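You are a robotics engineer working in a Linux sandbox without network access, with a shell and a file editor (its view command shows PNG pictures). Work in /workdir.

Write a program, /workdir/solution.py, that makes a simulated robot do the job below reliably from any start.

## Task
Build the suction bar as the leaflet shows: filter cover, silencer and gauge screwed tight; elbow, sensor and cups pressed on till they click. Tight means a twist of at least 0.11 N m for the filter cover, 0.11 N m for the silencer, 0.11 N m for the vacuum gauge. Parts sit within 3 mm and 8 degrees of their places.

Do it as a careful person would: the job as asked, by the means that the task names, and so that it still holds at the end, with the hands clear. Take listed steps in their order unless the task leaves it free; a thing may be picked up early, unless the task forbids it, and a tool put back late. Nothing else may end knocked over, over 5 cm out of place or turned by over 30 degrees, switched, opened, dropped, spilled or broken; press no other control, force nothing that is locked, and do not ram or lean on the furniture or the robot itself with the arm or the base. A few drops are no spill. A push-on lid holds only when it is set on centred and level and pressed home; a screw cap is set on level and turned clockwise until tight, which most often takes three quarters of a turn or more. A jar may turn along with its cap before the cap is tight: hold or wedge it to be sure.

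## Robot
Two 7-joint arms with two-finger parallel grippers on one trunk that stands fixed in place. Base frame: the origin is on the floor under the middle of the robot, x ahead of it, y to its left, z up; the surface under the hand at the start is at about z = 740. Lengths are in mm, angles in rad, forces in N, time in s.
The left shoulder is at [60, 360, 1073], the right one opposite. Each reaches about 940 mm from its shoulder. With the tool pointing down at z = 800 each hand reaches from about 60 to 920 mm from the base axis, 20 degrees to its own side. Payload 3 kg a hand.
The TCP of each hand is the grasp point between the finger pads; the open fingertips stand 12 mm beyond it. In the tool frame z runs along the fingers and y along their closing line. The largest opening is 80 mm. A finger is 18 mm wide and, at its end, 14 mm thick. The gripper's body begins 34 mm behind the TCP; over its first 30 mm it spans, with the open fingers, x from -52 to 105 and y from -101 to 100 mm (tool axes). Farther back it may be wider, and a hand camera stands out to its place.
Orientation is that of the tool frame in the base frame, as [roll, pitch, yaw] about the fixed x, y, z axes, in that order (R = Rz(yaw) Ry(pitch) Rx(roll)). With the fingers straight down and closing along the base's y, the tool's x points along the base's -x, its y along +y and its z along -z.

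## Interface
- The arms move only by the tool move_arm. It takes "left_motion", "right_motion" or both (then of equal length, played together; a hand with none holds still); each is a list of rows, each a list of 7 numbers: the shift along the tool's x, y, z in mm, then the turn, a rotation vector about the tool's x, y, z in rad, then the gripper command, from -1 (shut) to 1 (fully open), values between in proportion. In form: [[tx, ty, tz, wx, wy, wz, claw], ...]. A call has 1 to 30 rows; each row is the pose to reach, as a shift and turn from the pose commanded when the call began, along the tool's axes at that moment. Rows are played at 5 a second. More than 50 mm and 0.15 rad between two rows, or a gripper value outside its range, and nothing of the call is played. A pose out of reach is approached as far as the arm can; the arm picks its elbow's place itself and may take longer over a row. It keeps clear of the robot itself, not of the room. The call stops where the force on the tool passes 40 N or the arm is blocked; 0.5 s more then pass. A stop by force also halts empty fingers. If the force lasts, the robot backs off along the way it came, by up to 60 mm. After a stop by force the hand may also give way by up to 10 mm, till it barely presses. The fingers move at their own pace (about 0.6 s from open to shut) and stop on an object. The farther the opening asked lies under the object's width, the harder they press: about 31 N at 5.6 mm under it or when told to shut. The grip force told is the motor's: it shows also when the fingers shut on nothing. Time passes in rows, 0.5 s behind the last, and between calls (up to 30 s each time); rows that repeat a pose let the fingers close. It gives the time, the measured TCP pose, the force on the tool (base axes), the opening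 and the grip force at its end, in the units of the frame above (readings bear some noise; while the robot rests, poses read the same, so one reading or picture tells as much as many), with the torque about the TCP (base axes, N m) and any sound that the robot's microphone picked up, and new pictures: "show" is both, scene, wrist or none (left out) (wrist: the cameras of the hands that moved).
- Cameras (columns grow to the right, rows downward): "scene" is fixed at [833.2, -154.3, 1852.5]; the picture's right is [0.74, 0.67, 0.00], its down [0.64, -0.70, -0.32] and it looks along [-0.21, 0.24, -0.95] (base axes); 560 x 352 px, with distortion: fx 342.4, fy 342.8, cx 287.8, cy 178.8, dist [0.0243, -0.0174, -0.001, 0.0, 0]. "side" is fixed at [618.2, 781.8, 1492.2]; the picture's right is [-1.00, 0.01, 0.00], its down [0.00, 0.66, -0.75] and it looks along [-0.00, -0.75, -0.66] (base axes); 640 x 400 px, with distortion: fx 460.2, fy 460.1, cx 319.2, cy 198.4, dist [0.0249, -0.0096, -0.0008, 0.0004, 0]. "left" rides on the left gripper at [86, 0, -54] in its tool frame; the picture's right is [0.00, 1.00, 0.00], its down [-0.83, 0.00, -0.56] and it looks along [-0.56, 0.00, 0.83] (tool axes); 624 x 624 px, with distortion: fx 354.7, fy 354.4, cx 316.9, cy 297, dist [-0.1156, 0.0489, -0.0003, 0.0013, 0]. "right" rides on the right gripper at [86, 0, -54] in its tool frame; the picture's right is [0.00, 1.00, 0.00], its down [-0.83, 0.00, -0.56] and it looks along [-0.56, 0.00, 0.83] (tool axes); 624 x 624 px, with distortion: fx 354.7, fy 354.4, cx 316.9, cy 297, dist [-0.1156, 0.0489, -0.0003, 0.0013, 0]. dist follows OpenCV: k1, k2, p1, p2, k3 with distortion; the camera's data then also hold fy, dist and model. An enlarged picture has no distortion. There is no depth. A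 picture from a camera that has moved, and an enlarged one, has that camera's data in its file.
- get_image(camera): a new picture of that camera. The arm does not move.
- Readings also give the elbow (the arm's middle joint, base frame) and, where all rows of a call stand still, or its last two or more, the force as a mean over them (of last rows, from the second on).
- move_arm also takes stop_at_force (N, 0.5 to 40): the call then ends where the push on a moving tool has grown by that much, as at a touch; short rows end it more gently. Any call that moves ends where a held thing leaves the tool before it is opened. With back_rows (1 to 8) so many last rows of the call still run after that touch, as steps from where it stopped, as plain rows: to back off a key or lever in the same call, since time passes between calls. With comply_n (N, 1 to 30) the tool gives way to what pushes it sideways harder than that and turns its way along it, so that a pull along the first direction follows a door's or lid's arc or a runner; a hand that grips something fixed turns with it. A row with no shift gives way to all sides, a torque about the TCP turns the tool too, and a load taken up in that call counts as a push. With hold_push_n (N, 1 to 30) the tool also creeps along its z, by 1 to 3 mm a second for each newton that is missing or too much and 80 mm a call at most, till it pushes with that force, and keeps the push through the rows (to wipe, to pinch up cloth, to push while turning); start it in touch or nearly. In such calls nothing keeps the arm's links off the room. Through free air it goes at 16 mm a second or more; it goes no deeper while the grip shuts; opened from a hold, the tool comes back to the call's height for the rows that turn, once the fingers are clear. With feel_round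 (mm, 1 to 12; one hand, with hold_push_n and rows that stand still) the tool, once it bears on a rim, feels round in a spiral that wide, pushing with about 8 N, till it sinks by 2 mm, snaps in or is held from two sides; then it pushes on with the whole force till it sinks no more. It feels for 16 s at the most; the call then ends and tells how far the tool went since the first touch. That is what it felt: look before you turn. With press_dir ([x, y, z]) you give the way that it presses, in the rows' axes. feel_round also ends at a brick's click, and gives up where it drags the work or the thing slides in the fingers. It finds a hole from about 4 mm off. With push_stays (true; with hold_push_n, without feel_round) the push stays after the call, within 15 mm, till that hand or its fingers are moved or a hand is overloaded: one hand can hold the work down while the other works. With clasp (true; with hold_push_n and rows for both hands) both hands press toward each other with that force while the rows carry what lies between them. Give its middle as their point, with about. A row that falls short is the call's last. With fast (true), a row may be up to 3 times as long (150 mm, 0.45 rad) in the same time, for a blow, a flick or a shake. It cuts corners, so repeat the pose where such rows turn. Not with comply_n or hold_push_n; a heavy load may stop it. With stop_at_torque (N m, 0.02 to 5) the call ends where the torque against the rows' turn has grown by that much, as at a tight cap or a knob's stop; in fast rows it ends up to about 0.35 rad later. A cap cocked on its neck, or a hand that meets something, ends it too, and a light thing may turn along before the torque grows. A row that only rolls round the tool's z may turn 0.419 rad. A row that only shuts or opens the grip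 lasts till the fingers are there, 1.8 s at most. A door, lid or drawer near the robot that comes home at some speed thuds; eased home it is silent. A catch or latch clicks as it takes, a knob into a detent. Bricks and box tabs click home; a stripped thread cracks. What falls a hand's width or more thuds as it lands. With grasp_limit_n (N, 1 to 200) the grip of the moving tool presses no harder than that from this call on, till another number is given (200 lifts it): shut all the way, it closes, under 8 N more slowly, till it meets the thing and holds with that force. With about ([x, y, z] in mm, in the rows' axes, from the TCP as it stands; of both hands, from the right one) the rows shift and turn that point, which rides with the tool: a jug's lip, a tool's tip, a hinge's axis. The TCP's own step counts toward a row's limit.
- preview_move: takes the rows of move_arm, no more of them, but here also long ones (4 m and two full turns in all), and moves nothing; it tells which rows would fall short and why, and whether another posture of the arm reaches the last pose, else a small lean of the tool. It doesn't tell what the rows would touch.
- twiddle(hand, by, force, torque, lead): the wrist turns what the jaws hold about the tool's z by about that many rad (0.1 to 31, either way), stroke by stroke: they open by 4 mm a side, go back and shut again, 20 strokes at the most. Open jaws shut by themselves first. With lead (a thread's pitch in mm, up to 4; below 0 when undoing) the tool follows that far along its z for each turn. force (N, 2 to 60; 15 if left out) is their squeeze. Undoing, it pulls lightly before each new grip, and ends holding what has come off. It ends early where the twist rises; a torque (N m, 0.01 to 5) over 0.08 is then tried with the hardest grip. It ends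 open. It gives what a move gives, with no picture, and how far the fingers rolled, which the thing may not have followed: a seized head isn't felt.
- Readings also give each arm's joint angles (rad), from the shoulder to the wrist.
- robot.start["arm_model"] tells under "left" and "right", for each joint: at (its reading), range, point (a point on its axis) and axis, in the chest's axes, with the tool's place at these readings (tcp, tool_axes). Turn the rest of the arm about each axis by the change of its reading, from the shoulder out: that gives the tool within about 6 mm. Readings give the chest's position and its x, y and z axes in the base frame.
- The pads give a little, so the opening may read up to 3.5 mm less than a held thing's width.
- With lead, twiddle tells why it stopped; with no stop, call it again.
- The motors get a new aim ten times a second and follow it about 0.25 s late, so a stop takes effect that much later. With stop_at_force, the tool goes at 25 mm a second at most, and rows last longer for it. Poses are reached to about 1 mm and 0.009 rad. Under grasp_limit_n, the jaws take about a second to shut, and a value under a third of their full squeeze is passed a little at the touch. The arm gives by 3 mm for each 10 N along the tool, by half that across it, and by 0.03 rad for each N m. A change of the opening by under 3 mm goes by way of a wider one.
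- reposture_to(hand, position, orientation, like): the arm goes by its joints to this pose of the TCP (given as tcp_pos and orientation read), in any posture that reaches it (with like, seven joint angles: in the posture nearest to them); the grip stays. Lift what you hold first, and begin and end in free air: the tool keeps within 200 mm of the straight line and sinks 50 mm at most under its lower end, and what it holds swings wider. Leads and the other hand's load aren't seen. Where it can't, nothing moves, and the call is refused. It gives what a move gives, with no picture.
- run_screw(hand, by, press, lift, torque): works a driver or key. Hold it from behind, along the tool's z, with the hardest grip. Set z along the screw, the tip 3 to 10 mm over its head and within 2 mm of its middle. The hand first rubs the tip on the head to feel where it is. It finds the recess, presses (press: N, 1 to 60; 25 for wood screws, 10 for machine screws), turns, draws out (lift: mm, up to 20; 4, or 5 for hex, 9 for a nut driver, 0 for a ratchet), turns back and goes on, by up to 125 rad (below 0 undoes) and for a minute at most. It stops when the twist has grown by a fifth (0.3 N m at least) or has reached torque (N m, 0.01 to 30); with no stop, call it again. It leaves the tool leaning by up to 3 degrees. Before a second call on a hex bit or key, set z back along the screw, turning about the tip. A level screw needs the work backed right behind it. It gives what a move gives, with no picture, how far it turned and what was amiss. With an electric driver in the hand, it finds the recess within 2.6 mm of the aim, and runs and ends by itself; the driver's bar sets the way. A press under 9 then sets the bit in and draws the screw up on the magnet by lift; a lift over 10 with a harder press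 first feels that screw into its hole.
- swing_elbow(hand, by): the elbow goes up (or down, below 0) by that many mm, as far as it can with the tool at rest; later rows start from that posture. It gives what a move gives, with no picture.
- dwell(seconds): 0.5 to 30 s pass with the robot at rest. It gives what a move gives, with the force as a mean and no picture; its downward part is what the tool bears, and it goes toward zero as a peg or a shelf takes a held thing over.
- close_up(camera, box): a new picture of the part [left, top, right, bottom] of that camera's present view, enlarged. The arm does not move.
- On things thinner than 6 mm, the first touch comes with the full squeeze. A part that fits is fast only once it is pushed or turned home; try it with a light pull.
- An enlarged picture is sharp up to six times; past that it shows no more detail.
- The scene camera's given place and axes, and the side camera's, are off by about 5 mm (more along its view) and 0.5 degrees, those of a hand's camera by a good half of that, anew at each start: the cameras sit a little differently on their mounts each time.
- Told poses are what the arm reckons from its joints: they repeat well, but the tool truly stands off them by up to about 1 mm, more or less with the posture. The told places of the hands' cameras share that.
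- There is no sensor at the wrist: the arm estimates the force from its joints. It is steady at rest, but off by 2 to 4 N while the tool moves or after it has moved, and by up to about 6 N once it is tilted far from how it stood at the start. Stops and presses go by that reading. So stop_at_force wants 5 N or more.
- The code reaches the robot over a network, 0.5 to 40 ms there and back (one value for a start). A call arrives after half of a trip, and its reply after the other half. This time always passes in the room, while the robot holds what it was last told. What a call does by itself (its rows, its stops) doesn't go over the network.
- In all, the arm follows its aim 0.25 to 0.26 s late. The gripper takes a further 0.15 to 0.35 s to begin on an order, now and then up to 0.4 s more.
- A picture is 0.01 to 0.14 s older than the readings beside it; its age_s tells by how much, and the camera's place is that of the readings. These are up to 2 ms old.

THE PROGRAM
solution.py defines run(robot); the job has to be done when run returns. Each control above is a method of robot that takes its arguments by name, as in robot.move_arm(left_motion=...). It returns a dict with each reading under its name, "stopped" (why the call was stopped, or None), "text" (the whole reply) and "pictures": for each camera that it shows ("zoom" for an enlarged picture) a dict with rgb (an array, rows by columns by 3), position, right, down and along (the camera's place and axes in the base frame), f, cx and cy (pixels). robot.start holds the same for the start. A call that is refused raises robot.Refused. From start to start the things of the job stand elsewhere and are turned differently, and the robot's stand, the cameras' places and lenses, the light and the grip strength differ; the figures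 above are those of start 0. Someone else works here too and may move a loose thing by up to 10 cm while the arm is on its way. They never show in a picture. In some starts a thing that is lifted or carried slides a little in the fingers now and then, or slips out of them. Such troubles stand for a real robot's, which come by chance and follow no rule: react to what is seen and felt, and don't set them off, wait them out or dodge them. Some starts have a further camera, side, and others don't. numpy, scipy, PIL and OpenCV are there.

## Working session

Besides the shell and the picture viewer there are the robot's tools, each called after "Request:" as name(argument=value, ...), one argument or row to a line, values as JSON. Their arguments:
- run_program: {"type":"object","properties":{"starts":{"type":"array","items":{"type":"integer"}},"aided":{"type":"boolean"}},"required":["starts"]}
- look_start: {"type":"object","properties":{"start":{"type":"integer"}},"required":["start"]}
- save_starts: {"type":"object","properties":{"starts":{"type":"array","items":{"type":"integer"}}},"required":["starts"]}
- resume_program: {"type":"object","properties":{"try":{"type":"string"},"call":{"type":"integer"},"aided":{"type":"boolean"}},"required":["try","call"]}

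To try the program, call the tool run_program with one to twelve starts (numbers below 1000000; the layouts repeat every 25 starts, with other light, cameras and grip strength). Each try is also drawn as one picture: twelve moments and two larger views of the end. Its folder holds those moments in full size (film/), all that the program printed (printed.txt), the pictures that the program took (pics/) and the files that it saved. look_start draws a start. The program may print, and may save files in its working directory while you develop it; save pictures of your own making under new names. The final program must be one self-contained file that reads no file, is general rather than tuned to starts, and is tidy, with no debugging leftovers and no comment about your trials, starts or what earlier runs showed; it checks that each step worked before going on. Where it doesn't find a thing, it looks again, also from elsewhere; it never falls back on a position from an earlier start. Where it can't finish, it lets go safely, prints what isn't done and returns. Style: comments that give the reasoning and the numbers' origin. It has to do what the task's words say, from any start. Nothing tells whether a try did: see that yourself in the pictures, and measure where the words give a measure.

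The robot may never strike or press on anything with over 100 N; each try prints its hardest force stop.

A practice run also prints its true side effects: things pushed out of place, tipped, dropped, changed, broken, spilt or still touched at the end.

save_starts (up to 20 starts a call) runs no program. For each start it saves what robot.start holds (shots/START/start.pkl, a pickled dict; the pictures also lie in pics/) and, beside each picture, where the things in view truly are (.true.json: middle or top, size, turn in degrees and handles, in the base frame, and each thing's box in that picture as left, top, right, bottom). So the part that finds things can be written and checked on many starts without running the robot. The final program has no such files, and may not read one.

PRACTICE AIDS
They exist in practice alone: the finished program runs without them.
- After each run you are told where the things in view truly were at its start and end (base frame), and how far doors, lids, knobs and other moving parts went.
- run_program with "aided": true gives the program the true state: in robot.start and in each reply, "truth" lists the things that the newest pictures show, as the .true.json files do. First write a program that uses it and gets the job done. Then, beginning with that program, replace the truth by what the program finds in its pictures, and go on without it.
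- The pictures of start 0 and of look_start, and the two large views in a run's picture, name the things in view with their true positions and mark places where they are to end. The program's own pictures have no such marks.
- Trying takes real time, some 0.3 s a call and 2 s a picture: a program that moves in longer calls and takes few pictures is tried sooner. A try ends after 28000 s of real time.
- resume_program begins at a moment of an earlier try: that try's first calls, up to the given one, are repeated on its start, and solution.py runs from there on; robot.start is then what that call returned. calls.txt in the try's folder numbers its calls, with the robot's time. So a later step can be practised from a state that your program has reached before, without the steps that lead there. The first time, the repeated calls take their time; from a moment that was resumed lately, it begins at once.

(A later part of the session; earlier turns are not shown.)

View /workdir/tmp/a.png

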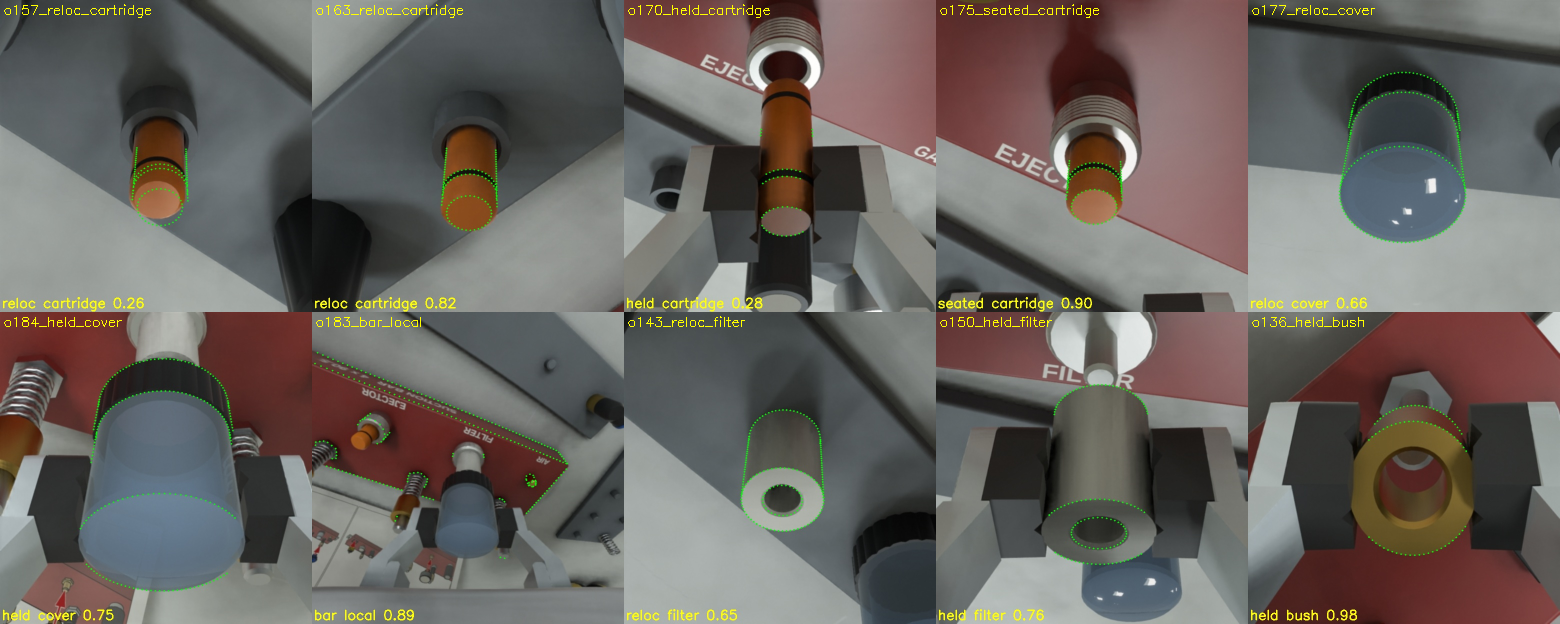

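```bash
cd /workdir && ls -la src tmp && wc -l src/* && cat mk.sh && cat src/a_geom.py
```

```text
src:
total 88
drwxr-xr-x 2 agent agent  4096 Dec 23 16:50 .
drwxr-xr-x 8 agent agent  4096 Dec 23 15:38 ..
-rw-r--r-- 1 agent agent  7317 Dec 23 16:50 a_geom.py
-rw-r--r-- 1 agent agent  9099 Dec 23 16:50 b_models.py
-rw-r--r-- 1 agent agent 17827 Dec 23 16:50 c_vision.py
-rw-r--r-- 1 agent agent  8559 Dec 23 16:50 d_hand.py
-rw-r--r-- 1 agent agent  7967 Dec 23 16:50 e_plan.py
-rw-r--r-- 1 agent agent 17797 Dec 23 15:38 f_job.py

tmp:
total 11452
drwxr-xr-x 2 agent agent    4096 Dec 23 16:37 .
drwxr-xr-x 8 agent agent    4096 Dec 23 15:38 ..
-rw-r--r-- 1 agent agent 1007537 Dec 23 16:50 a.png
-rw-r--r-- 1 agent agent 1161729 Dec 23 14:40 b.png
-rw-r--r-- 1 agent agent    4311 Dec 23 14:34 ba.py
-rw-r--r-- 1 agent agent     779 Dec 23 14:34 ba1.py
-rw-r--r-- 1 agent agent    2101 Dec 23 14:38 ba2.py
-rw-r--r-- 1 agent agent    4131 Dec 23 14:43 ba3.py
-rw-r--r-- 1 agent agent    1214 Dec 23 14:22 barpos.py
-rw-r--r-- 1 agent agent 2003124 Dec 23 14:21 c.png
-rw-r--r-- 1 agent agent    2288 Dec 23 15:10 col.py
-rw-r--r-- 1 agent agent    6047 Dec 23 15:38 dev.py
-rw-r--r-- 1 agent agent     963 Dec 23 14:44 exp1.py
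-rw-r--r-- 1 agent agent    1232 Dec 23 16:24 exp2.py
-rw-r--r-- 1 agent agent    1035 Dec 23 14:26 g.py
-rw-r--r-- 1 agent agent    5061 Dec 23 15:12 geom_old.py
-rw-r--r-- 1 agent agent     557 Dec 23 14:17 lay.py
-rw-r--r-- 1 agent agent    1676 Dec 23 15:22 lib.py
-rw-r--r-- 1 agent agent    1706 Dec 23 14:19 lib0.py
-rw-r--r-- 1 agent agent 2702198 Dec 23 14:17 m0.png
-rw-r--r-- 1 agent agent 2577769 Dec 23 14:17 m1.png
-rw-r--r-- 1 agent agent 2109261 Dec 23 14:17 m2.png
-rw-r--r-- 1 agent agent     707 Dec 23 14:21 mg.py
-rw-r--r-- 1 agent agent     718 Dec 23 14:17 mont.py
-rw-r--r-- 1 agent agent    2168 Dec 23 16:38 mounts.pkl
-rw-r--r-- 1 agent agent     249 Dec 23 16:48 o1.txt
-rw-r--r-- 1 agent agent     248 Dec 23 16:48 o2.txt
-rw-r--r-- 1 agent agent     870 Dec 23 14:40 spr.py
-rw-r--r-- 1 agent agent    1102 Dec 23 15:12 survey0.py
-rw-r--r-- 1 agent agent     726 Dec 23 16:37 t1.py
-rw-r--r-- 1 agent agent    2630 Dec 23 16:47 t10.py
-rw-r--r-- 1 agent agent     801 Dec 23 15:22 t2.py
-rw-r--r-- 1 agent agent     813 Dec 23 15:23 t3.py
-rw-r--r-- 1 agent agent    1610 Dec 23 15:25 t4.py
-rw-r--r-- 1 agent agent    1843 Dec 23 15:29 t5.py
-rw-r--r-- 1 agent agent     680 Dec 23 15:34 t6.py
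-rw-r--r-- 1 agent agent    1650 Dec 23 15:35 t7.py
-rw-r--r-- 1 agent agent     680 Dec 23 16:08 t8.py
-rw-r--r-- 1 agent agent    1653 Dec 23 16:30 t9.py
-rw-r--r-- 1 agent agent    2382 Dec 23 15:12 vis0.py
  191 src/a_geom.py
  178 src/b_models.py
  335 src/c_vision.py
  181 src/d_hand.py
  165 src/e_plan.py
  343 src/f_job.py
 1393 total
#!/bin/bash
# mk.sh [tail files]: join the sources into solution.py
cd /workdir
python - "$@" <<'PY'
import sys,glob
s='\n\n\n'.join(open(f).read().strip('\n') for f in sorted(glob.glob('src/[a-z]_*.py')))+'\n'
for f in sys.argv[1:]: s+=open(f).read()
open('solution.py','w').write(s); compile(s,'solution.py','exec'); print(s.count('\n'),'lines')
PY
import itertools
from dataclasses import dataclass
from functools import cached_property

import cv2
import numpy as np
from scipy.optimize import least_squares
from scipy.spatial.transform import Rotation

UP = np.array([0.0, 0.0, 1.0])


class Trouble(Exception):
    """A step did not give what it should; the message says what was seen or felt."""


# ------------------------------------------------------------------ geometry

def pose(position=(0, 0, 0), turn=(0, 0, 0)):
    """4 x 4 transform from a position and a rotation vector or matrix."""
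    T = np.eye(4)
    turn = np.array(turn, float)
    T[:3, :3] = turn if turn.ndim == 2 else Rotation.from_rotvec(turn).as_matrix()
    T[:3, 3] = position
    return T


def apply(T, points):
    return np.asarray(points, float) @ T[:3, :3].T + T[:3, 3]


def inverse(T):
    return np.linalg.inv(T)


def spin(angle):
    return pose(turn=angle * UP)


def rotvec(T):
    return Rotation.from_matrix(T[:3, :3]).as_rotvec()


def bearing(v):
    return np.arctan2(v[..., 1], v[..., 0])


def slant(T):
    """Angle between a pose's z axis and the vertical."""
    return float(np.arccos(np.clip(T[2, 2], -1, 1)))


def wrap(angle, period=2 * np.pi):
    return (angle + period / 2) % period - period / 2


def norm(v):
    return np.linalg.norm(v, axis=-1)


def around(count):
    return np.arange(count) * 2 * np.pi / count


def span(half, step):
    return np.arange(-int(half / step), int(half / step) + 1) * float(step)


def grid(*axes):
    return np.stack(np.meshgrid(*axes, indexing="ij"), -1).reshape(-1, len(axes)).astype(float)


def circle(r, z, at=(0, 0), angles=np.linspace(0, 2 * np.pi, 73)):
    angles = np.asarray(angles, float)
    return np.c_[at[0] + r * np.cos(angles), at[1] + r * np.sin(angles), z + 0 * angles]


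def along(line, step):
    """Points about step apart on a polyline, and its directions there."""
    legs = np.diff(line, axis=0)
    lengths = norm(legs)
    ends = np.cumsum(lengths)
    count = max(2, int(ends[-1] / step))
    way = (np.arange(count) + 0.5) * ends[-1] / count
    leg = np.searchsorted(ends, way)
    directions = legs[leg] / lengths[leg, None]
    return np.asarray(line)[leg + 1] - directions * (ends[leg] - way)[:, None], directions


class Shape:
    """A thing as a camera sees it: edges to look for, and solids that hide edges."""

    def __init__(self, wires=(), walls=(), cones=(), boxes=()):
        self.wires = list(wires)  # polyline and radius: 0 is a sharp edge, more a rounded one
        self.walls = list(walls)  # upright cones whose outline shows: x, y, z0, r0, z1, r1
        self.cones = list(cones)  # solid, given like walls
        self.boxes = list(boxes)  # solid: lowest corner, highest corner

    def __add__(self, other):
        return Shape(self.wires + other.wires, self.walls + other.walls,
                     self.cones + other.cones, self.boxes + other.boxes)

    def edges(self, eye, step):
        """Points about step apart on all edges as seen from eye, and their directions."""
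        edges = []
        for line, radius in self.wires:
            points, directions = along(line, step)
            aside = np.cross(directions, eye - points)
            aside /= norm(aside)[:, None] + 1e-9
            edges += [(points + r * aside, directions) for r in {-radius, radius}]
        for x, y, z0, r0, z1, r1 in self.walls:
            # The outline runs where the line of sight grazes the cone.
            toward = eye[:2] - (x, y)
            cosine = (r0 + (r1 - r0) * (eye[2] - z0) / (z1 - z0)) / (norm(toward) + 1e-9)
            if abs(cosine) < 1:
                angles = bearing(toward) + np.arccos(cosine) * np.array([-1, 1])
                edges += [along(line, step) for line in
                          zip(circle(r0, z0, (x, y), angles), circle(r1, z1, (x, y), angles))]
        return [np.vstack(column) for column in zip(*edges)]

    def hides(self, points, eye, grow):
        """Which points have one of the solids, grown by so much, between them and eye."""
        ray = eye - points
        ray[np.abs(ray) < 1e-9] = 1e-9
        hidden = np.zeros(len(points), bool)
        for low, high in self.boxes:
            a = (np.subtract(low, grow) - points) / ray
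            b = (np.add(high, grow) - points) / ray
            hidden |= np.minimum(a, b).max(1).clip(0) < np.maximum(a, b).min(1).clip(None, 1)
        for x, y, z0, r0, z1, r1 in self.cones:
            a = (z0 - grow - points[:, 2]) / ray[:, 2]
            b = (z1 + grow - points[:, 2]) / ray[:, 2]
            t0, t1 = np.minimum(a, b).clip(0), np.maximum(a, b).clip(None, 1)
            # Between the end planes, (distance from the axis)^2 - radius^2 is a parabola in t.
            slope = (r1 - r0) / (z1 - z0)
            r, dr = r0 + grow + slope * (points[:, 2] - z0), slope * ray[:, 2]
            off = points[:, :2] - (x, y)
            A = (ray[:, :2] ** 2).sum(1) - dr ** 2
            B = (ray[:, :2] * off).sum(1) - r * dr
            C = (off ** 2).sum(1) - r ** 2
            t = np.array([t0, t1, np.clip(-B / np.maximum(A, 1e-9), t0, t1)])
            hidden |= (t0 < t1) & ((A * t * t + 2 * B * t + C).min(0) < 0)
        return hidden

    @cached_property
    def cloud(self):
        """Points about 5 mm apart all over the thing, for keeping clear of it."""
        points = [along(line, 5)[0] + radius * way
                  for line, radius in self.wires for way in np.r_[np.eye(3), -np.eye(3)][:6 if radius else 1]]
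        for x, y, z0, r0, z1, r1 in {*self.cones, *self.walls}:
            angles = around(4 * max(3, int(max(r0, r1) / 3)))
            points += [circle(r0 + t * (r1 - r0), z0 + t * (z1 - z0), (x, y), angles)
                       for t in np.linspace(0, 1, 2 + int((z1 - z0) / 7))]
        for low, high in self.boxes:
            sides = [np.linspace(a, b, 2 + int((b - a) / 10)) for a, b in zip(low, high)]
            points.append(grid(sides[0], sides[1], high[2:]))
        return np.vstack(points)


def wire(line, radius=0.0):
    return Shape(wires=[(np.array(line, float), radius)])


def turned(*profile, at=(0, 0), rings):
    """A turned body from its (radius, height) profile; rings numbers the corners that show."""
    cones = [(*at, z0, r0, z1, r1) for (r0, z0), (r1, z1) in zip(profile, profile[1:]) if z1 > z0]
    return Shape(wires=[(circle(*profile[i], at), 0.0) for i in rings], cones=cones,
                 walls=[cone for cone in cones if cone[4] - cone[2] > 3.5])


def rectangle(half_x, half_y, z, at=(0, 0)):
    return [(at[0] + i * half_x, at[1] + j * half_y, z)
            for i, j in ((-1, -1), (1, -1), (1, 1), (-1, 1), (-1, -1))]


def hexagon(r, z, at):
    return wire(circle(r, z, at, np.linspace(0, 2 * np.pi, 7)))


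def block(half_x, half_y, z0, z1, at=(0, 0)):
    return Shape(boxes=[((at[0] - half_x, at[1] - half_y, z0), (at[0] + half_x, at[1] + half_y, z1))])


def rounded_block(half_x, half_y, height, r):
    """A block on z = 0 whose twelve edges are rounded with radius r."""
    x, y = half_x - r, half_y - r
    low, high = rectangle(x, y, r), rectangle(x, y, height - r)
    solid = block(half_x, y, r, height - r) + block(x, half_y, r, height - r) + block(x, y, 0, height)
    return sum((wire(line, r) for line in (low, high, *zip(low[:4], high[:4]))), solid)
```

```bash
cd /workdir && cat src/b_models.py
```

```text
# ---------------------------------------------------------------- the things
# Sizes are those of the kit, in mm, measured in enlarged pictures. A part's frame has its
# origin in the middle of its foot. The bar's lies on the table under its middle, with x from
# the row of ports to the row of stems and y toward the air port.

TABLE = 740.0  # height of the table as the task gives it; the bar's pose refines it
TRAY = 8.0     # thickness of the trays

STEMS = [(24, 90.5 * (1.5 - i)) for i in range(4)]  # "4 x 90.5" is printed on the bar
AIR_PORT, FILTER_PORT, EJECTOR_PORT, GAUGE_PORT, SENSOR_PORT = (
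    (-22, y) for y in (150, 82, 0, -82, -150))
BAR_SIZE = (100, 360, 30)
BAR = sum(
    (turned((4.96, 34), (4.96, 91.65), (3.63, 93), at=at, rings=[1, 2]) + hexagon(11.1, 34, at)
     for at in STEMS),
    rounded_block(BAR_SIZE[0] / 2, BAR_SIZE[1] / 2, BAR_SIZE[2], 2)
    + turned((4, 30), (4, 40), (3, 41), at=AIR_PORT, rings=[0, 1, 2])
    + turned((14.1, 30), (14.1, 38.5), (4, 40), (4, 53), (3, 54), at=FILTER_PORT, rings=[3, 4])
    + turned((10.8, 30), (10.8, 47), (9.8, 48), at=EJECTOR_PORT, rings=[1])
    + turned((5, 33), (5, 42), (4, 44), at=GAUGE_PORT, rings=[2]) + hexagon(8.06, 33, GAUGE_PORT)
    + wire(rectangle(14.36, 18.3, 36.65, SENSOR_PORT)) + wire(rectangle(14.36, 18.3, 30, SENSOR_PORT))
    + block(14.36, 18.3, 30, 36.65, SENSOR_PORT))



def leaflet_shape():
    """The lines of the leaflet: an A3 board that leans back by 30 degrees, with two rows of five panels."""
    lines = [[(0, y, 14), (0, y, 277)] for y in np.linspace(-201.3, 201.3, 6)]
    lines += [[(0, -210, z), (0, 210, z)] for z in (6, 145, 277, 303)]
    return sum((wire(apply(LEAFLET_LEAN, line)) for line in lines), Shape())


LEAFLET_LEAN = pose(turn=(0, np.radians(30), 0))
LEAFLET = leaflet_shape()

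# Ranges of log(red / green), log(blue / green) and the brightest channel, all relative to the
# table in the same picture, which takes out the camera's cast and exposure.
COLOURS = {
    "red": ((0.45, 1.5), (-0.3, 0.15), (0.15, 1.3)),
    "brass": ((0.13, 0.4), (-1.2, -0.4), (0.2, 1.2)),
    "orange": ((0.42, 0.9), (-2.2, -0.5), (0.35, 1.7)),
    "yellow": ((0.02, 0.16), (-2.8, -0.9), (0.45, 1.7)),
    "blue": ((-1.4, -0.3), (0.3, 1.1), (0.2, 1.4)),
    "pale blue": ((-0.32, -0.08), (0.08, 0.28), (0.36, 1.1)),
    "black": ((-0.15, 0.15), (-0.2, 0.15), (0.01, 0.34)),
    "grey": ((-0.06, 0.08), (-0.12, 0.06), (0.3, 0.95)),
    "steel": ((-0.08, 0.15), (-0.12, 0.08), (0.25, 1.8)),
    "white": ((-0.04, 0.06), (-0.1, 0.03), (0.62, 2.0)),
    "hole": ((-0.3, 0.8), (-1.5, 0.2), (0.01, 0.6)),
}


def side(colour, r, *heights):
    """A patch of colour on the side of a round part that faces the camera."""
    return colour, "side", np.vstack([circle(r, z, angles=(-0.7, 0, 0.7)) for z in heights])


def face(colour, r, z, where="top"):
    """A ring of colour that shows from the part's top, from its foot, or always."""
    return colour, where, circle(r, z, angles=around(6))


def tipped(*degrees):
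    """What points up, in a part's frame, when it is tipped about its y axis by each of the angles."""
    return [(np.sin(angle), 0, np.cos(angle)) for angle in np.radians(degrees)]


@dataclass
class Pinch:
    """A place where the pads can hold a part."""
    height: float
    width: float
    line: tuple = None   # the closing line in the part's frame; None where the part is round
    middle: float = 0.0  # how far along that line the middle lies off the axis


@dataclass(eq=False)
class Kind:
    """A kind of part: what it looks like, how it can be held and how it can lie."""
    name: str
    shape: Shape
    radius: float
    height: float
    patches: list              # its colours, the most telling one first
    pinches: list              # the best one first
    ups: list                  # what may point up, in its frame, after a fall
    looks: int = 1             # how many turns about its axis must be tried to match its edges
    period: float = 0.0        # where its turn matters: the turn after which it is the same again
    reversible: bool = False   # both ends are alike

    def middle(self, T):
        return apply(T, self.height / 2 * UP)

    def lowest(self, T):
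        return apply(T, self.shape.cloud)[:, 2].min()


def spring_shape():
    """Eight turns of 2 mm wire. The middle ones look all alike, so only the outline is used."""
    shape = Shape(walls=[(0, 0, 1.5, 7.95, 28, 7.95)], cones=[(0, 0, 0, 6.3, 27, 6.3)])
    for z0, z1 in ((1, 2.7), (26.7, 29)):
        shape += wire(circle(7.04, np.linspace(z0, z1, 73)), 0.97)
    return shape


def elbow_shape():
    """The spout points along y, as the leaflet shows it on the bar."""
    collar = circle(7, 20)[:, [0, 2, 1]] + 22 * UP
    return (turned((7.9, 0), (7.9, 13), (7.9, 26.8), (6, 30), rings=[0, 1, 3])
            + wire([(0, 8, 22), (0, 17, 22)], 6.5) + wire(collar) + block(4.6, 6.5, 17.4, 26.6, (0, 13)))


ACROSS, LENGTHWISE = (1, 0, 0), (0, 1, 0)
SPRING = Kind("spring", spring_shape(), 8.2, 30,
              [side("ribbed", 7, 7, 15, 23), face("ribbed", 5, 27, "always")],
              [Pinch(24.5, 16.4), Pinch(27, 16.4), Pinch(19, 16.4)], tipped(90), looks=4, reversible=True)
BUSH = Kind("bush", turned((10, 0), (10, 18), rings=[0, 1]), 10, 18,
            [side("brass", 10, 5, 13), face("brass", 8, 18), face("hole", 1.5, 18)],
            [Pinch(13, 20), Pinch(15, 20)], tipped(90), reversible=True)
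FILTER = Kind("filter", turned((10, 0), (10, 26), rings=[0, 1]) + wire(circle(4.8, 26)), 10, 26,
              [side("white", 10, 6, 13, 20), face("white", 7.5, 26), face("hole", 1, 26)],
              [Pinch(19, 20), Pinch(22, 20)], tipped(90), reversible=True)
CARTRIDGE = Kind("ejector cartridge",  # its lowest 12 mm are hidden both in its holder and in the bar
                 turned((6, 12), (6, 28.25), (6, 30), (6, 34.5), (4.8, 36), rings=[1, 2, 4])
                 + Shape(cones=[(0, 0, 0, 6, 12, 6)]), 6, 36,
                 [side("orange", 6, 20, 25), face("orange", 3, 36)],
                 [Pinch(28.5, 12), Pinch(31, 12), Pinch(22, 12)], tipped(90))
COVER = Kind("filter cover",
             turned((18.4, 0), (18.4, 11.75), (17.5, 11.75), (17.5, 40.9), rings=[0, 2, 3]), 17.5, 42,
             [side("pale blue", 17.5, 26, 35), face("pale blue", 10, 42), side("black", 18.4, 5)],
             [Pinch(33, 35), Pinch(36, 35), Pinch(23, 35)], tipped(91.5, 180))
SILENCER = Kind("silencer",
                turned((14.9, 0), (14.9, 35.85), (13, 38), rings=[0, 1]) + wire(circle(10, 38.15)), 15, 38,
                [side("black", 15, 8, 18, 28), face("grey", 6, 38), face("black", 12.5, 38)],
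                [Pinch(28, 30), Pinch(31, 30), Pinch(20, 30)], tipped(90, 180))
GAUGE = Kind("gauge",
             turned((9, 0), (9, 14), (20, 14.9), (20, 30.9), (17.8, 32.2), rings=[0, 2, 3, 4]), 20, 32,
             [face("white", 10, 32), face("hole", 0.5, 33), side("grey", 20, 23)],
             [Pinch(28, 40), Pinch(23, 40)], tipped(53.5, 90, 180))
SENSOR = Kind("sensor", rounded_block(11, 15, 31.8, 1.5) + wire(rectangle(8, 12, 32.05)), 15, 32,
              [side("yellow", 11, 8, 16), face("black", 5.5, 32)],
              [Pinch(z, width, line) for z in (26, 29, 18) for width, line in ((30, LENGTHWISE), (22, ACROSS))],
              [*tipped(90, 180), LENGTHWISE], looks=12, period=np.pi)
ELBOW = Kind("elbow", elbow_shape(), 8, 30,
             [side("brass", 8, 3, 8), side("black", 7, 26), ("blue", "always", np.array([(0, 19, 26.5)]))],
             [Pinch(22, 16, ACROSS), Pinch(25, 16, ACROSS), Pinch(27.5, 16, ACROSS), Pinch(22, 28, LENGTHWISE, 6)],
             [*tipped(90, -90, 180), (0, -0.78, 0.62)], looks=24, period=2 * np.pi)
CUP = Kind("cup",
           turned((11, 0), (11, 15), (19.9, 18.9), (13, 22), (26, 32.9), (26, 34.9), rings=[0, 2, 4, 5]),
           26, 35, [side("blue", 12, 20, 30), face("blue", 22, 34)],
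           [Pinch(33, 52), Pinch(6, 22)], tipped(65.5, 180))


@dataclass(eq=False)
class Seat:
    """Where a part belongs on the bar; heights are those of the part's foot."""
    kind: Kind
    at: tuple
    entry: float       # where it begins to pass over, or into, what is there
    home: float        # where it ends
    joint: str = "slide"
    lead: float = 0.0  # pitch of its thread
    drop: float = 0.0  # how far it is left to slide down by itself, which gives the hand room


THREAD_TURNS = 3  # each of the three threads is this many turns long

# The leaflet's steps 2 to 8, in its order.
SEATS = [
    *(Seat(SPRING, at, 93, 34, drop=12) for at in STEMS),
    *(Seat(BUSH, at, 93, 64, drop=2) for at in STEMS),
    Seat(FILTER, FILTER_PORT, 54, 40, drop=1), Seat(CARTRIDGE, EJECTOR_PORT, 48, 30, drop=1),
    Seat(COVER, FILTER_PORT, 66, 30, "screw", 1.5), Seat(SILENCER, EJECTOR_PORT, 66, 38, "screw", 1.5),
    Seat(GAUGE, GAUGE_PORT, 44, 33, "screw", 1.0),
    Seat(SENSOR, SENSOR_PORT, 37, 30, "click"), Seat(ELBOW, AIR_PORT, 41, 30, "click"),
    *(Seat(CUP, at, 93, 82.5, "click") for at in reversed(STEMS)),
]
KINDS = list(dict.fromkeys(seat.kind for seat in SEATS))
```

```bash
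cd /workdir && cat src/c_vision.py
```

```text
# -------------------------------------------------------------------- seeing

class View:
    """A picture with its camera. screens are (shape, pose) pairs that stand in its way."""

    def __init__(self, picture, mount=np.eye(4), screens=()):
        axes = np.c_[picture["right"], picture["down"], picture["along"]]
        self.told = pose(picture["position"], Rotation.from_matrix(axes).as_matrix())
        self.T = self.told @ mount
        self.screens = list(screens)
        self.focal = np.array([picture["f"], picture.get("fy", picture["f"])])
        self.centre = np.array([picture["cx"], picture["cy"]]) - 0.5  # told from a pixel's corner
        self.distortion = picture.get("dist", np.zeros(5))
        self.image = cv2.GaussianBlur(np.asarray(picture["rgb"], np.float32), (0, 0), 0.8)
        self.size = np.array(self.image.shape[1::-1])
        # Most of a picture is plain, so its median slope is that of the camera's grain.
        self.grain = max(0.5, float(np.median(norm(np.diff(self.image[::5], axis=1)))))
        self.white = self.table_colour()
        self.maps = {}

    @property
    def eye(self):
        return self.T[:3, 3]

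    def table_colour(self):
        """The table makes up the brighter part of the colourless pixels."""
        pixels = self.image[::4, ::4].reshape(-1, 3)
        tint = np.ptp(pixels, axis=1) / (pixels.mean(1) + 1)
        pixels = pixels[tint <= max(0.25, np.percentile(tint, 10))]
        order = np.argsort(pixels.mean(1))
        return np.median(pixels[order[int(0.6 * len(order)):int(0.9 * len(order))]], axis=0) + 1

    def project(self, points):
        p = (np.asarray(points, float) - self.eye) @ self.T[:3, :3]
        depth = np.maximum(p[..., 2], 1.0)
        x, y = np.clip(p[..., 0] / depth, -3, 3), np.clip(p[..., 1] / depth, -3, 3)
        k1, k2, p1, p2, k3 = self.distortion
        r2 = x * x + y * y
        gain = 1 + r2 * (k1 + r2 * (k2 + r2 * k3))
        bent = [x * gain + 2 * p1 * x * y + p2 * (r2 + 2 * x * x),
                y * gain + 2 * p2 * x * y + p1 * (r2 + 2 * y * y)]
        return np.stack(bent, -1) * self.focal + self.centre

    def scale(self, point):
        """Pixels per mm at a point."""
        return self.focal[0] / norm(point - self.eye)

    def holds(self, pixels):
        return ((pixels > 2) & (pixels < self.size - 3)).all(-1)

    def shows(self, points, others=()):
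        """Which points are in the picture, and 1.5 mm clear of whatever stands before them."""
        shown = self.holds(self.project(points))
        for shape, T in [*self.screens, *others]:
            back = inverse(T)
            shown &= ~shape.hides(apply(back, points), apply(back, self.eye), 1.5)
        return shown

    def read(self, values, pixels):
        """A map's values at the nearest pixels, zero outside the picture."""
        pixels = pixels.astype(np.float32)
        return cv2.remap(values, pixels, None, cv2.INTER_NEAREST, borderValue=0)

    def colour(self, name):
        """How well each pixel, from 0 to 1, fits one of the COLOURS."""
        if name == "ribbed":
            return self.ribbed
        if "tones" not in self.maps:
            red, green, blue = np.log(self.image / self.white + 0.02).transpose(2, 0, 1)
            self.maps["tones"] = red - green, blue - green, np.maximum(np.maximum(red, green), blue)
        if name not in self.maps:
            limits = np.array(COLOURS[name], np.float32)
            limits[2] = np.log(limits[2])
            miss = sum(((tone - np.clip(tone, *limit)) / soft) ** 2
                       for tone, limit, soft in zip(self.maps["tones"], limits, (0.05, 0.06, 0.25)))
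            self.maps[name] = np.exp(-miss).astype(np.float32)
        return self.maps[name]

    @cached_property
    def busy(self):
        """From 0 to 1, how much the brightness ripples within a millimetre or two."""
        grey, mm = self.image.mean(2), self.focal[0] / 200
        mean = cv2.GaussianBlur(grey, (0, 0), 1 + 0.8 * mm)
        return cv2.GaussianBlur(np.minimum(np.abs(grey - mean) / (0.06 * mean + self.grain), 1), (0, 0), 1 + mm)

    @cached_property
    def ribbed(self):
        """A spring has no colour of its own, but it ripples all over."""
        steel = cv2.GaussianBlur(self.colour("steel"), (0, 0), 1 + self.focal[0] / 200)
        return np.clip(2.5 * self.busy - 0.9, 0, 1) * steel

    def edge_field(self, blur):
        """Edges as vectors of twice their normal's angle, so that clutter sums to nothing."""
        blur = max(0.5, round(2 * blur) / 2)
        if blur not in self.maps:
            smooth = cv2.GaussianBlur(self.image, (0, 0), blur)
            gx, gy = (cv2.Sobel(smooth, -1, *order, scale=1 / 8) for order in ((1, 0), (0, 1)))
            xx, yy, xy = (np.einsum("ijk,ijk->ij", a, b) for a, b in ((gx, gx), (gy, gy), (gx, gy)))
            slope = np.sqrt(xx + yy) + 1e-6
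            # Measured against its surroundings, a faint edge counts nearly as much as a bold one.
            nearby = cv2.GaussianBlur(slope, (0, 0), 3 * blur + 1.5) + self.grain / (0.5 + blur)
            strength = np.clip(slope / nearby - 0.5, 0, 1) / slope ** 2
            self.maps[blur] = np.dstack([(xx - yy) * strength, 2 * xy * strength])
        return self.maps[blur]

    def outline(self, shape, T, others, step):
        """The edge points of a thing at T that show, their pixels, and the normals there."""
        eye = apply(inverse(T), self.eye)
        points, directions = shape.edges(eye, step)
        world = apply(T, points)
        shown = ~shape.hides(points, eye, -0.15) & self.shows(world, others)
        world, directions = world[shown], directions[shown] @ T[:3, :3].T
        pixels = self.project(world)
        tangents = self.project(world + 0.01 * directions) - pixels
        return world, pixels, tangents[:, ::-1] * (-1, 1) / (norm(tangents)[:, None] + 1e-12)

    def moved_pixels(self, points, shifts):
        """Pixels of the points under each of many small shifts: shifts by points by 2."""
        pixels = self.project(points)
        slopes = self.project(points + np.eye(3)[:, None]) - pixels
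        return pixels + (shifts @ slopes.reshape(3, -1)).reshape(len(shifts), -1, 2)

    def edge_match(self, shape, T, shifts, others, coarse):
        """How well the edges match under each shift, if they may be coarse mm off."""
        points, _, normals = self.outline(shape, T, others, max(1.0, 2 * coarse))
        if len(points) < 8:
            return np.zeros(len(shifts))
        field = self.edge_field(coarse * self.scale(T[:3, 3]))
        nx, ny = normals.T
        wanted = np.c_[nx * nx - ny * ny, 2 * nx * ny].ravel()
        seen = self.read(field, self.moved_pixels(points, shifts))
        return seen.reshape(len(shifts), -1) @ wanted / len(points)

    def colour_match(self, kind, T, shifts):
        """How well all of a part's patches that face the camera match, under each shift."""
        eye = apply(inverse(T), self.eye)
        steep = (eye[2] - kind.height / 2) / norm(eye - kind.height / 2 * UP)
        in_sight = {"side": abs(steep) < 0.97, "top": steep > 0.45, "foot": steep < -0.45, "always": True}
        matches = []
        for colour, where, points in kind.patches:
            if where == "side":
                points = apply(spin(bearing(eye)), points)
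            if not in_sight[where]:
                continue
            pixels = self.moved_pixels(apply(T, points), shifts)
            matches.append(self.read(self.colour(colour), pixels).mean(1))
            if matches[0].max() < 0.3:
                return np.zeros(len(shifts))
        if not matches:
            return np.zeros(len(shifts))
        return np.exp(np.log(0.03 + 0.97 * np.array(matches)).mean(0))

    def nearest_edges(self, pixels, normals, reach):
        """How far along each normal the likeliest edge lies, and how far to trust it."""
        steps = span(reach + 1.5, 0.5)
        lines = pixels[:, None] + steps[:, None] * normals[:, None]
        tangents = normals[:, None, ::-1] * (-1, 1)
        profile = np.mean([cv2.remap(self.image, (lines + aside * tangents).astype(np.float32), None,
                                     cv2.INTER_CUBIC, borderMode=cv2.BORDER_REPLICATE)
                           for aside in (-1.5, 0, 1.5)], axis=0)
        slope = norm(profile[:, 2:] - profile[:, :-2])
        before, here, after, steps = slope[:, :-2], slope[:, 1:-1], slope[:, 2:], steps[2:-2]
        merit = ((here >= before) & (here > after)) * np.sqrt(here) * np.exp(-(steps / reach) ** 2)
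        best = np.arange(len(pixels)), merit.argmax(1)
        a, b, c = before[best], here[best], after[best]
        between = np.clip(0.25 * (a - c) / np.minimum(a - 2 * b + c, -1e-6), -0.25, 0.25)
        return steps[best[1]] + between, np.clip(b / self.grain / 2 - 0.8, 0, 1) * (merit[best] > 0)


def fit(views, shape, T, spread, others=(), reach=1.5, frame=None, expected=None):
    """Move a thing from T till its edges lie on those of the views.

    spread says how far it may shift and turn from the expected pose, along and about the axes
    of frame; reach is how many mm its edges may be off at first. Gives the pose, and the share
    of its edges that are really there.
    """
    frame = pose(T[:3, 3]) if frame is None else frame
    expected = T if expected is None else expected
    stiffness = np.diag(np.array(spread, float) ** -2)
    for reach in [*np.geomspace(reach, 0.35, 6), 0.35]:
        rows = []
        for view in views:
            scale = view.scale(T[:3, 3])
            points, pixels, normals = view.outline(shape, T, others, max(0.7, 3 / scale))
            if len(points) < 8:
                continue
            limit = max(1.2, reach * np.median(view.scale(points)))
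            miss, trust = view.nearest_edges(pixels, normals, limit)
            pull = ((view.project(points + 0.01 * np.eye(3)[:, None]) - pixels) * normals).sum(2).T / 0.01
            pull = pull @ frame[:3, :3]
            lever = np.cross(apply(inverse(frame), points), pull)
            rows.append(np.c_[np.c_[pull, lever, miss] / limit, trust])
        if not rows:
            return T, 0.0
        rows = np.vstack(rows)
        slopes, miss, trust = rows[:, :6], rows[:, 6], rows[:, 7]
        so_far = inverse(frame) @ T @ inverse(expected) @ frame
        so_far, step = np.r_[so_far[:3, 3], rotvec(so_far)], np.zeros(6)
        for _ in range(5):
            # Stray edges get little weight; neighbours err alike, so each counts for little.
            weighted = slopes.T * trust / (1 + ((miss - slopes @ step) / 0.5) ** 2) ** 2
            step = np.linalg.solve(weighted @ slopes + stiffness, weighted @ miss - stiffness @ so_far)
        T = frame @ pose(step[:3], step[3:]) @ inverse(frame) @ T
    return T, float(np.mean(trust * np.exp(-((miss - slopes @ step) / 0.6) ** 2)))


def best_matches(view, shape, poses, shifts, others, coarse, count=1):
    """The best few of all the poses under all the shifts, at most one for each pose."""
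    found = []
    for T in poses:
        match = view.edge_match(shape, T, shifts, others, coarse)
        found.append((match.max(), pose(shifts[match.argmax()]) @ T))
    return [T for _, T in sorted(found, key=lambda pair: -pair[0])[:count]]


def spot_bar(view):
    """Rough pose of the bar from its red top, and how far that patch is from the bar's size."""
    x, y = np.arange(200, 1200, 2), np.arange(-800, 800, 2)  # all that the arms can reach
    plane = grid(x, y, [TABLE + BAR_SIZE[2]]).reshape(len(x), len(y), 3)
    red = (view.read(view.colour("red"), view.project(plane)) > 0.4).astype(np.uint8)
    red = cv2.morphologyEx(red, cv2.MORPH_OPEN, np.ones((3, 3)))
    count, labels, stats, _ = cv2.connectedComponentsWithStats(red)
    if count < 2:
        return np.inf, None
    patch = plane[labels == 1 + np.argmax(stats[1:, cv2.CC_STAT_AREA])][:, :2]
    middle, sides, degrees = cv2.minAreaRect(patch.astype(np.float32))
    yaw = wrap(np.radians(degrees + 90 * (sides[0] > sides[1])), np.pi)
    return norm(np.sort(sides) - BAR_SIZE[:2]), pose((*middle, TABLE), yaw * UP)


def find_bar(view, near):
    """The bar's pose in a view, from a guess some 25 mm off, and the share of edges found."""
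    poses = [near @ spin(end + yaw) for end in (0, np.pi) for yaw in span(0.06, 0.02)]
    guesses = best_matches(view, BAR, poses, grid(span(27, 3), span(27, 3), [0]), (), 2.0, count=3)
    poses = [T @ spin(yaw) for T in guesses for yaw in span(0.01, 0.01)]
    guesses = best_matches(view, BAR, poses, grid(span(6, 1.5), span(6, 1.5), span(4, 2)), (), 1.0, count=3)
    fits = [fit([view], BAR, T, (5, 5, 5, 0.01, 0.01, 0.03), reach=3) for T in guesses]
    return max(fits, key=lambda pair: pair[1])




def calibrate(sightings):
    """The bar's pose and each hand camera's true mount, from (hand, view, bar as seen there).

    The bar stands still, so it has to come out in one place from all sides.
    """
    hands = list(dict.fromkeys(hand for hand, _, _ in sightings))
    rough = sightings[-1][2]
    rough = pose((*rough[:2, 3], TABLE), bearing(rough[:3, 0]) * UP)
    measured = []
    for hand, view, T in sightings:
        points = view.outline(BAR, T, (), 12)[0]
        measured.append((hands.index(hand), view.told, apply(inverse(T), points), apply(inverse(view.T), points)))

    def unpack(x):
        return rough @ pose(x[:3], x[3] * UP), [pose(m[:3], m[3:]) for m in x[4:].reshape(-1, 6)]

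    # What the task says of the mounts; a told pose is good to about half a millimetre.
    spread = np.array([50, 50, 0.3, 0.1] + [2, 2, 2.5, 0.004, 0.004, 0.004] * len(hands))

    def misses(x):
        bar, mounts = unpack(x)
        rows = [(apply(told @ mounts[i], seen) - apply(bar, points)).ravel() / 0.5 / np.sqrt(len(points))
                for i, told, points, seen in measured]
        return np.concatenate([*rows, x / spread])

    bar, mounts = unpack(least_squares(misses, 0 * spread, x_scale=spread).x)
    return bar, dict(zip(hands, mounts))


def rests(kind, fallen):
    """Poses in which a part rests on z = 0 with its middle over the origin."""
    poses = [spin(turn) for turn in np.arange(kind.looks) * (kind.period or 2 * np.pi) / kind.looks]
    for up in kind.ups if fallen else ():
        T = pose(turn=(0, -np.arccos(up[2]), 0)) @ spin(-np.arctan2(up[1], up[0]))
        T = pose((*-kind.middle(T)[:2], -kind.lowest(T))) @ T
        poses += [spin(turn) @ T for turn in around(24 if kind.period or up[2] > -0.9 else 1)]
    return poses


def spot_parts(view, kind, poses, centre, radius, levels, others):
    """Parts of a kind within about radius of centre, as (merit, pose), the best first.

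    poses are the rests to try, and levels(point) the heights on which a part may rest there.
    """
    shifts = grid(span(15, 1.5), span(15, 1.5), [0])
    tiles = grid(span(radius + 14, 30), span(radius + 14, 30), [0]) + (*centre[:2], 0)
    tiles[:, 2] = [np.mean(levels(tile)) for tile in tiles]
    middles = tiles + kind.middle(poses[-1])
    # Only near an edge and near its most telling colour is it worth matching a part.
    nearby = np.ones([int(50 * np.median(view.scale(middles)))] * 2)
    hints = np.minimum(cv2.dilate(cv2.blur(view.colour(kind.patches[0][0]), (3, 3)), nearby),
                       cv2.dilate(view.busy, nearby))
    guesses = []
    for tile, rest in itertools.product(tiles[view.read(hints, view.project(middles)[None])[0] > 0.35], poses):
        T = pose(tile) @ rest
        match = view.colour_match(kind, T, shifts)
        likely = np.flatnonzero(match > 0.25)
        if len(likely):
            match = match[likely] * view.edge_match(kind.shape, T, shifts[likely], (), 0.8)
            guesses.append((match.max(), pose(shifts[likely[match.argmax()]]) @ T))
    guesses.sort(key=lambda pair: -pair[0])
    found = []
    while guesses and guesses[0][0] > 0.06 and len(found) < 6:
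        place = kind.middle(guesses[0][1])
        here = [T for _, T in guesses if norm(kind.middle(T) - place) < 15][:2 + len(poses) // 6]
        guesses = [guess for guess in guesses if norm(kind.middle(guess[1]) - place) >= 15]
        # Along the line of sight, a part's size tells on which level it rests.
        sight = (view.eye - place) / (view.eye - place)[2]
        fits = [examine(view, kind, pose(sight * (level - kind.lowest(T))) @ T, others)
                for T in here for level in levels(place)]
        found.append(max(fits, key=lambda pair: pair[0]))
    return sorted(found, key=lambda pair: -pair[0])


def examine(view, kind, T, others, spread=(3, 3, 0.1, 0.002, 0.002, 0.3)):
    """Fit a part near T. Gives a merit from 0 to 1, for its colours and edges, and its pose."""
    T, quality = fit([view], kind.shape, T, spread, others, frame=pose(kind.middle(T)))
    shown = min(1, view.shows(apply(T, kind.shape.cloud), others).mean() / 0.6)
    still = np.zeros((1, 3))
    edges = max(0, view.edge_match(kind.shape, T, still, others, 0.4)[0])
    return view.colour_match(kind, T, still)[0] * np.sqrt(quality * edges) * shown, T


def find_leaflet(views, bar):
    """The pose of the leaflet's stand behind the bar, and the share of its lines found."""
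    places = grid(span(40, 40) + 125, span(120, 40), [0])
    poses = [bar @ pose(place, yaw * UP) for place in places for yaw in span(0.45, 0.03)]
    shifts, others = grid(span(20, 4), span(20, 4), [0]), [(block(50, 180, 0, 30), bar)]
    guesses = [T @ pose((0, panels * 80.5, 0))  # one column of panels looks much like the next
               for view in views for T in best_matches(view, LEAFLET, poses, shifts, others, 2.5)
               for panels in (-1, 0, 1)]
    fits = [fit(views, LEAFLET, T, (9, 9, 1, 0.003, 0.01, 0.05), others, reach=6) for T in guesses]
    return max(fits, key=lambda pair: pair[1])
```

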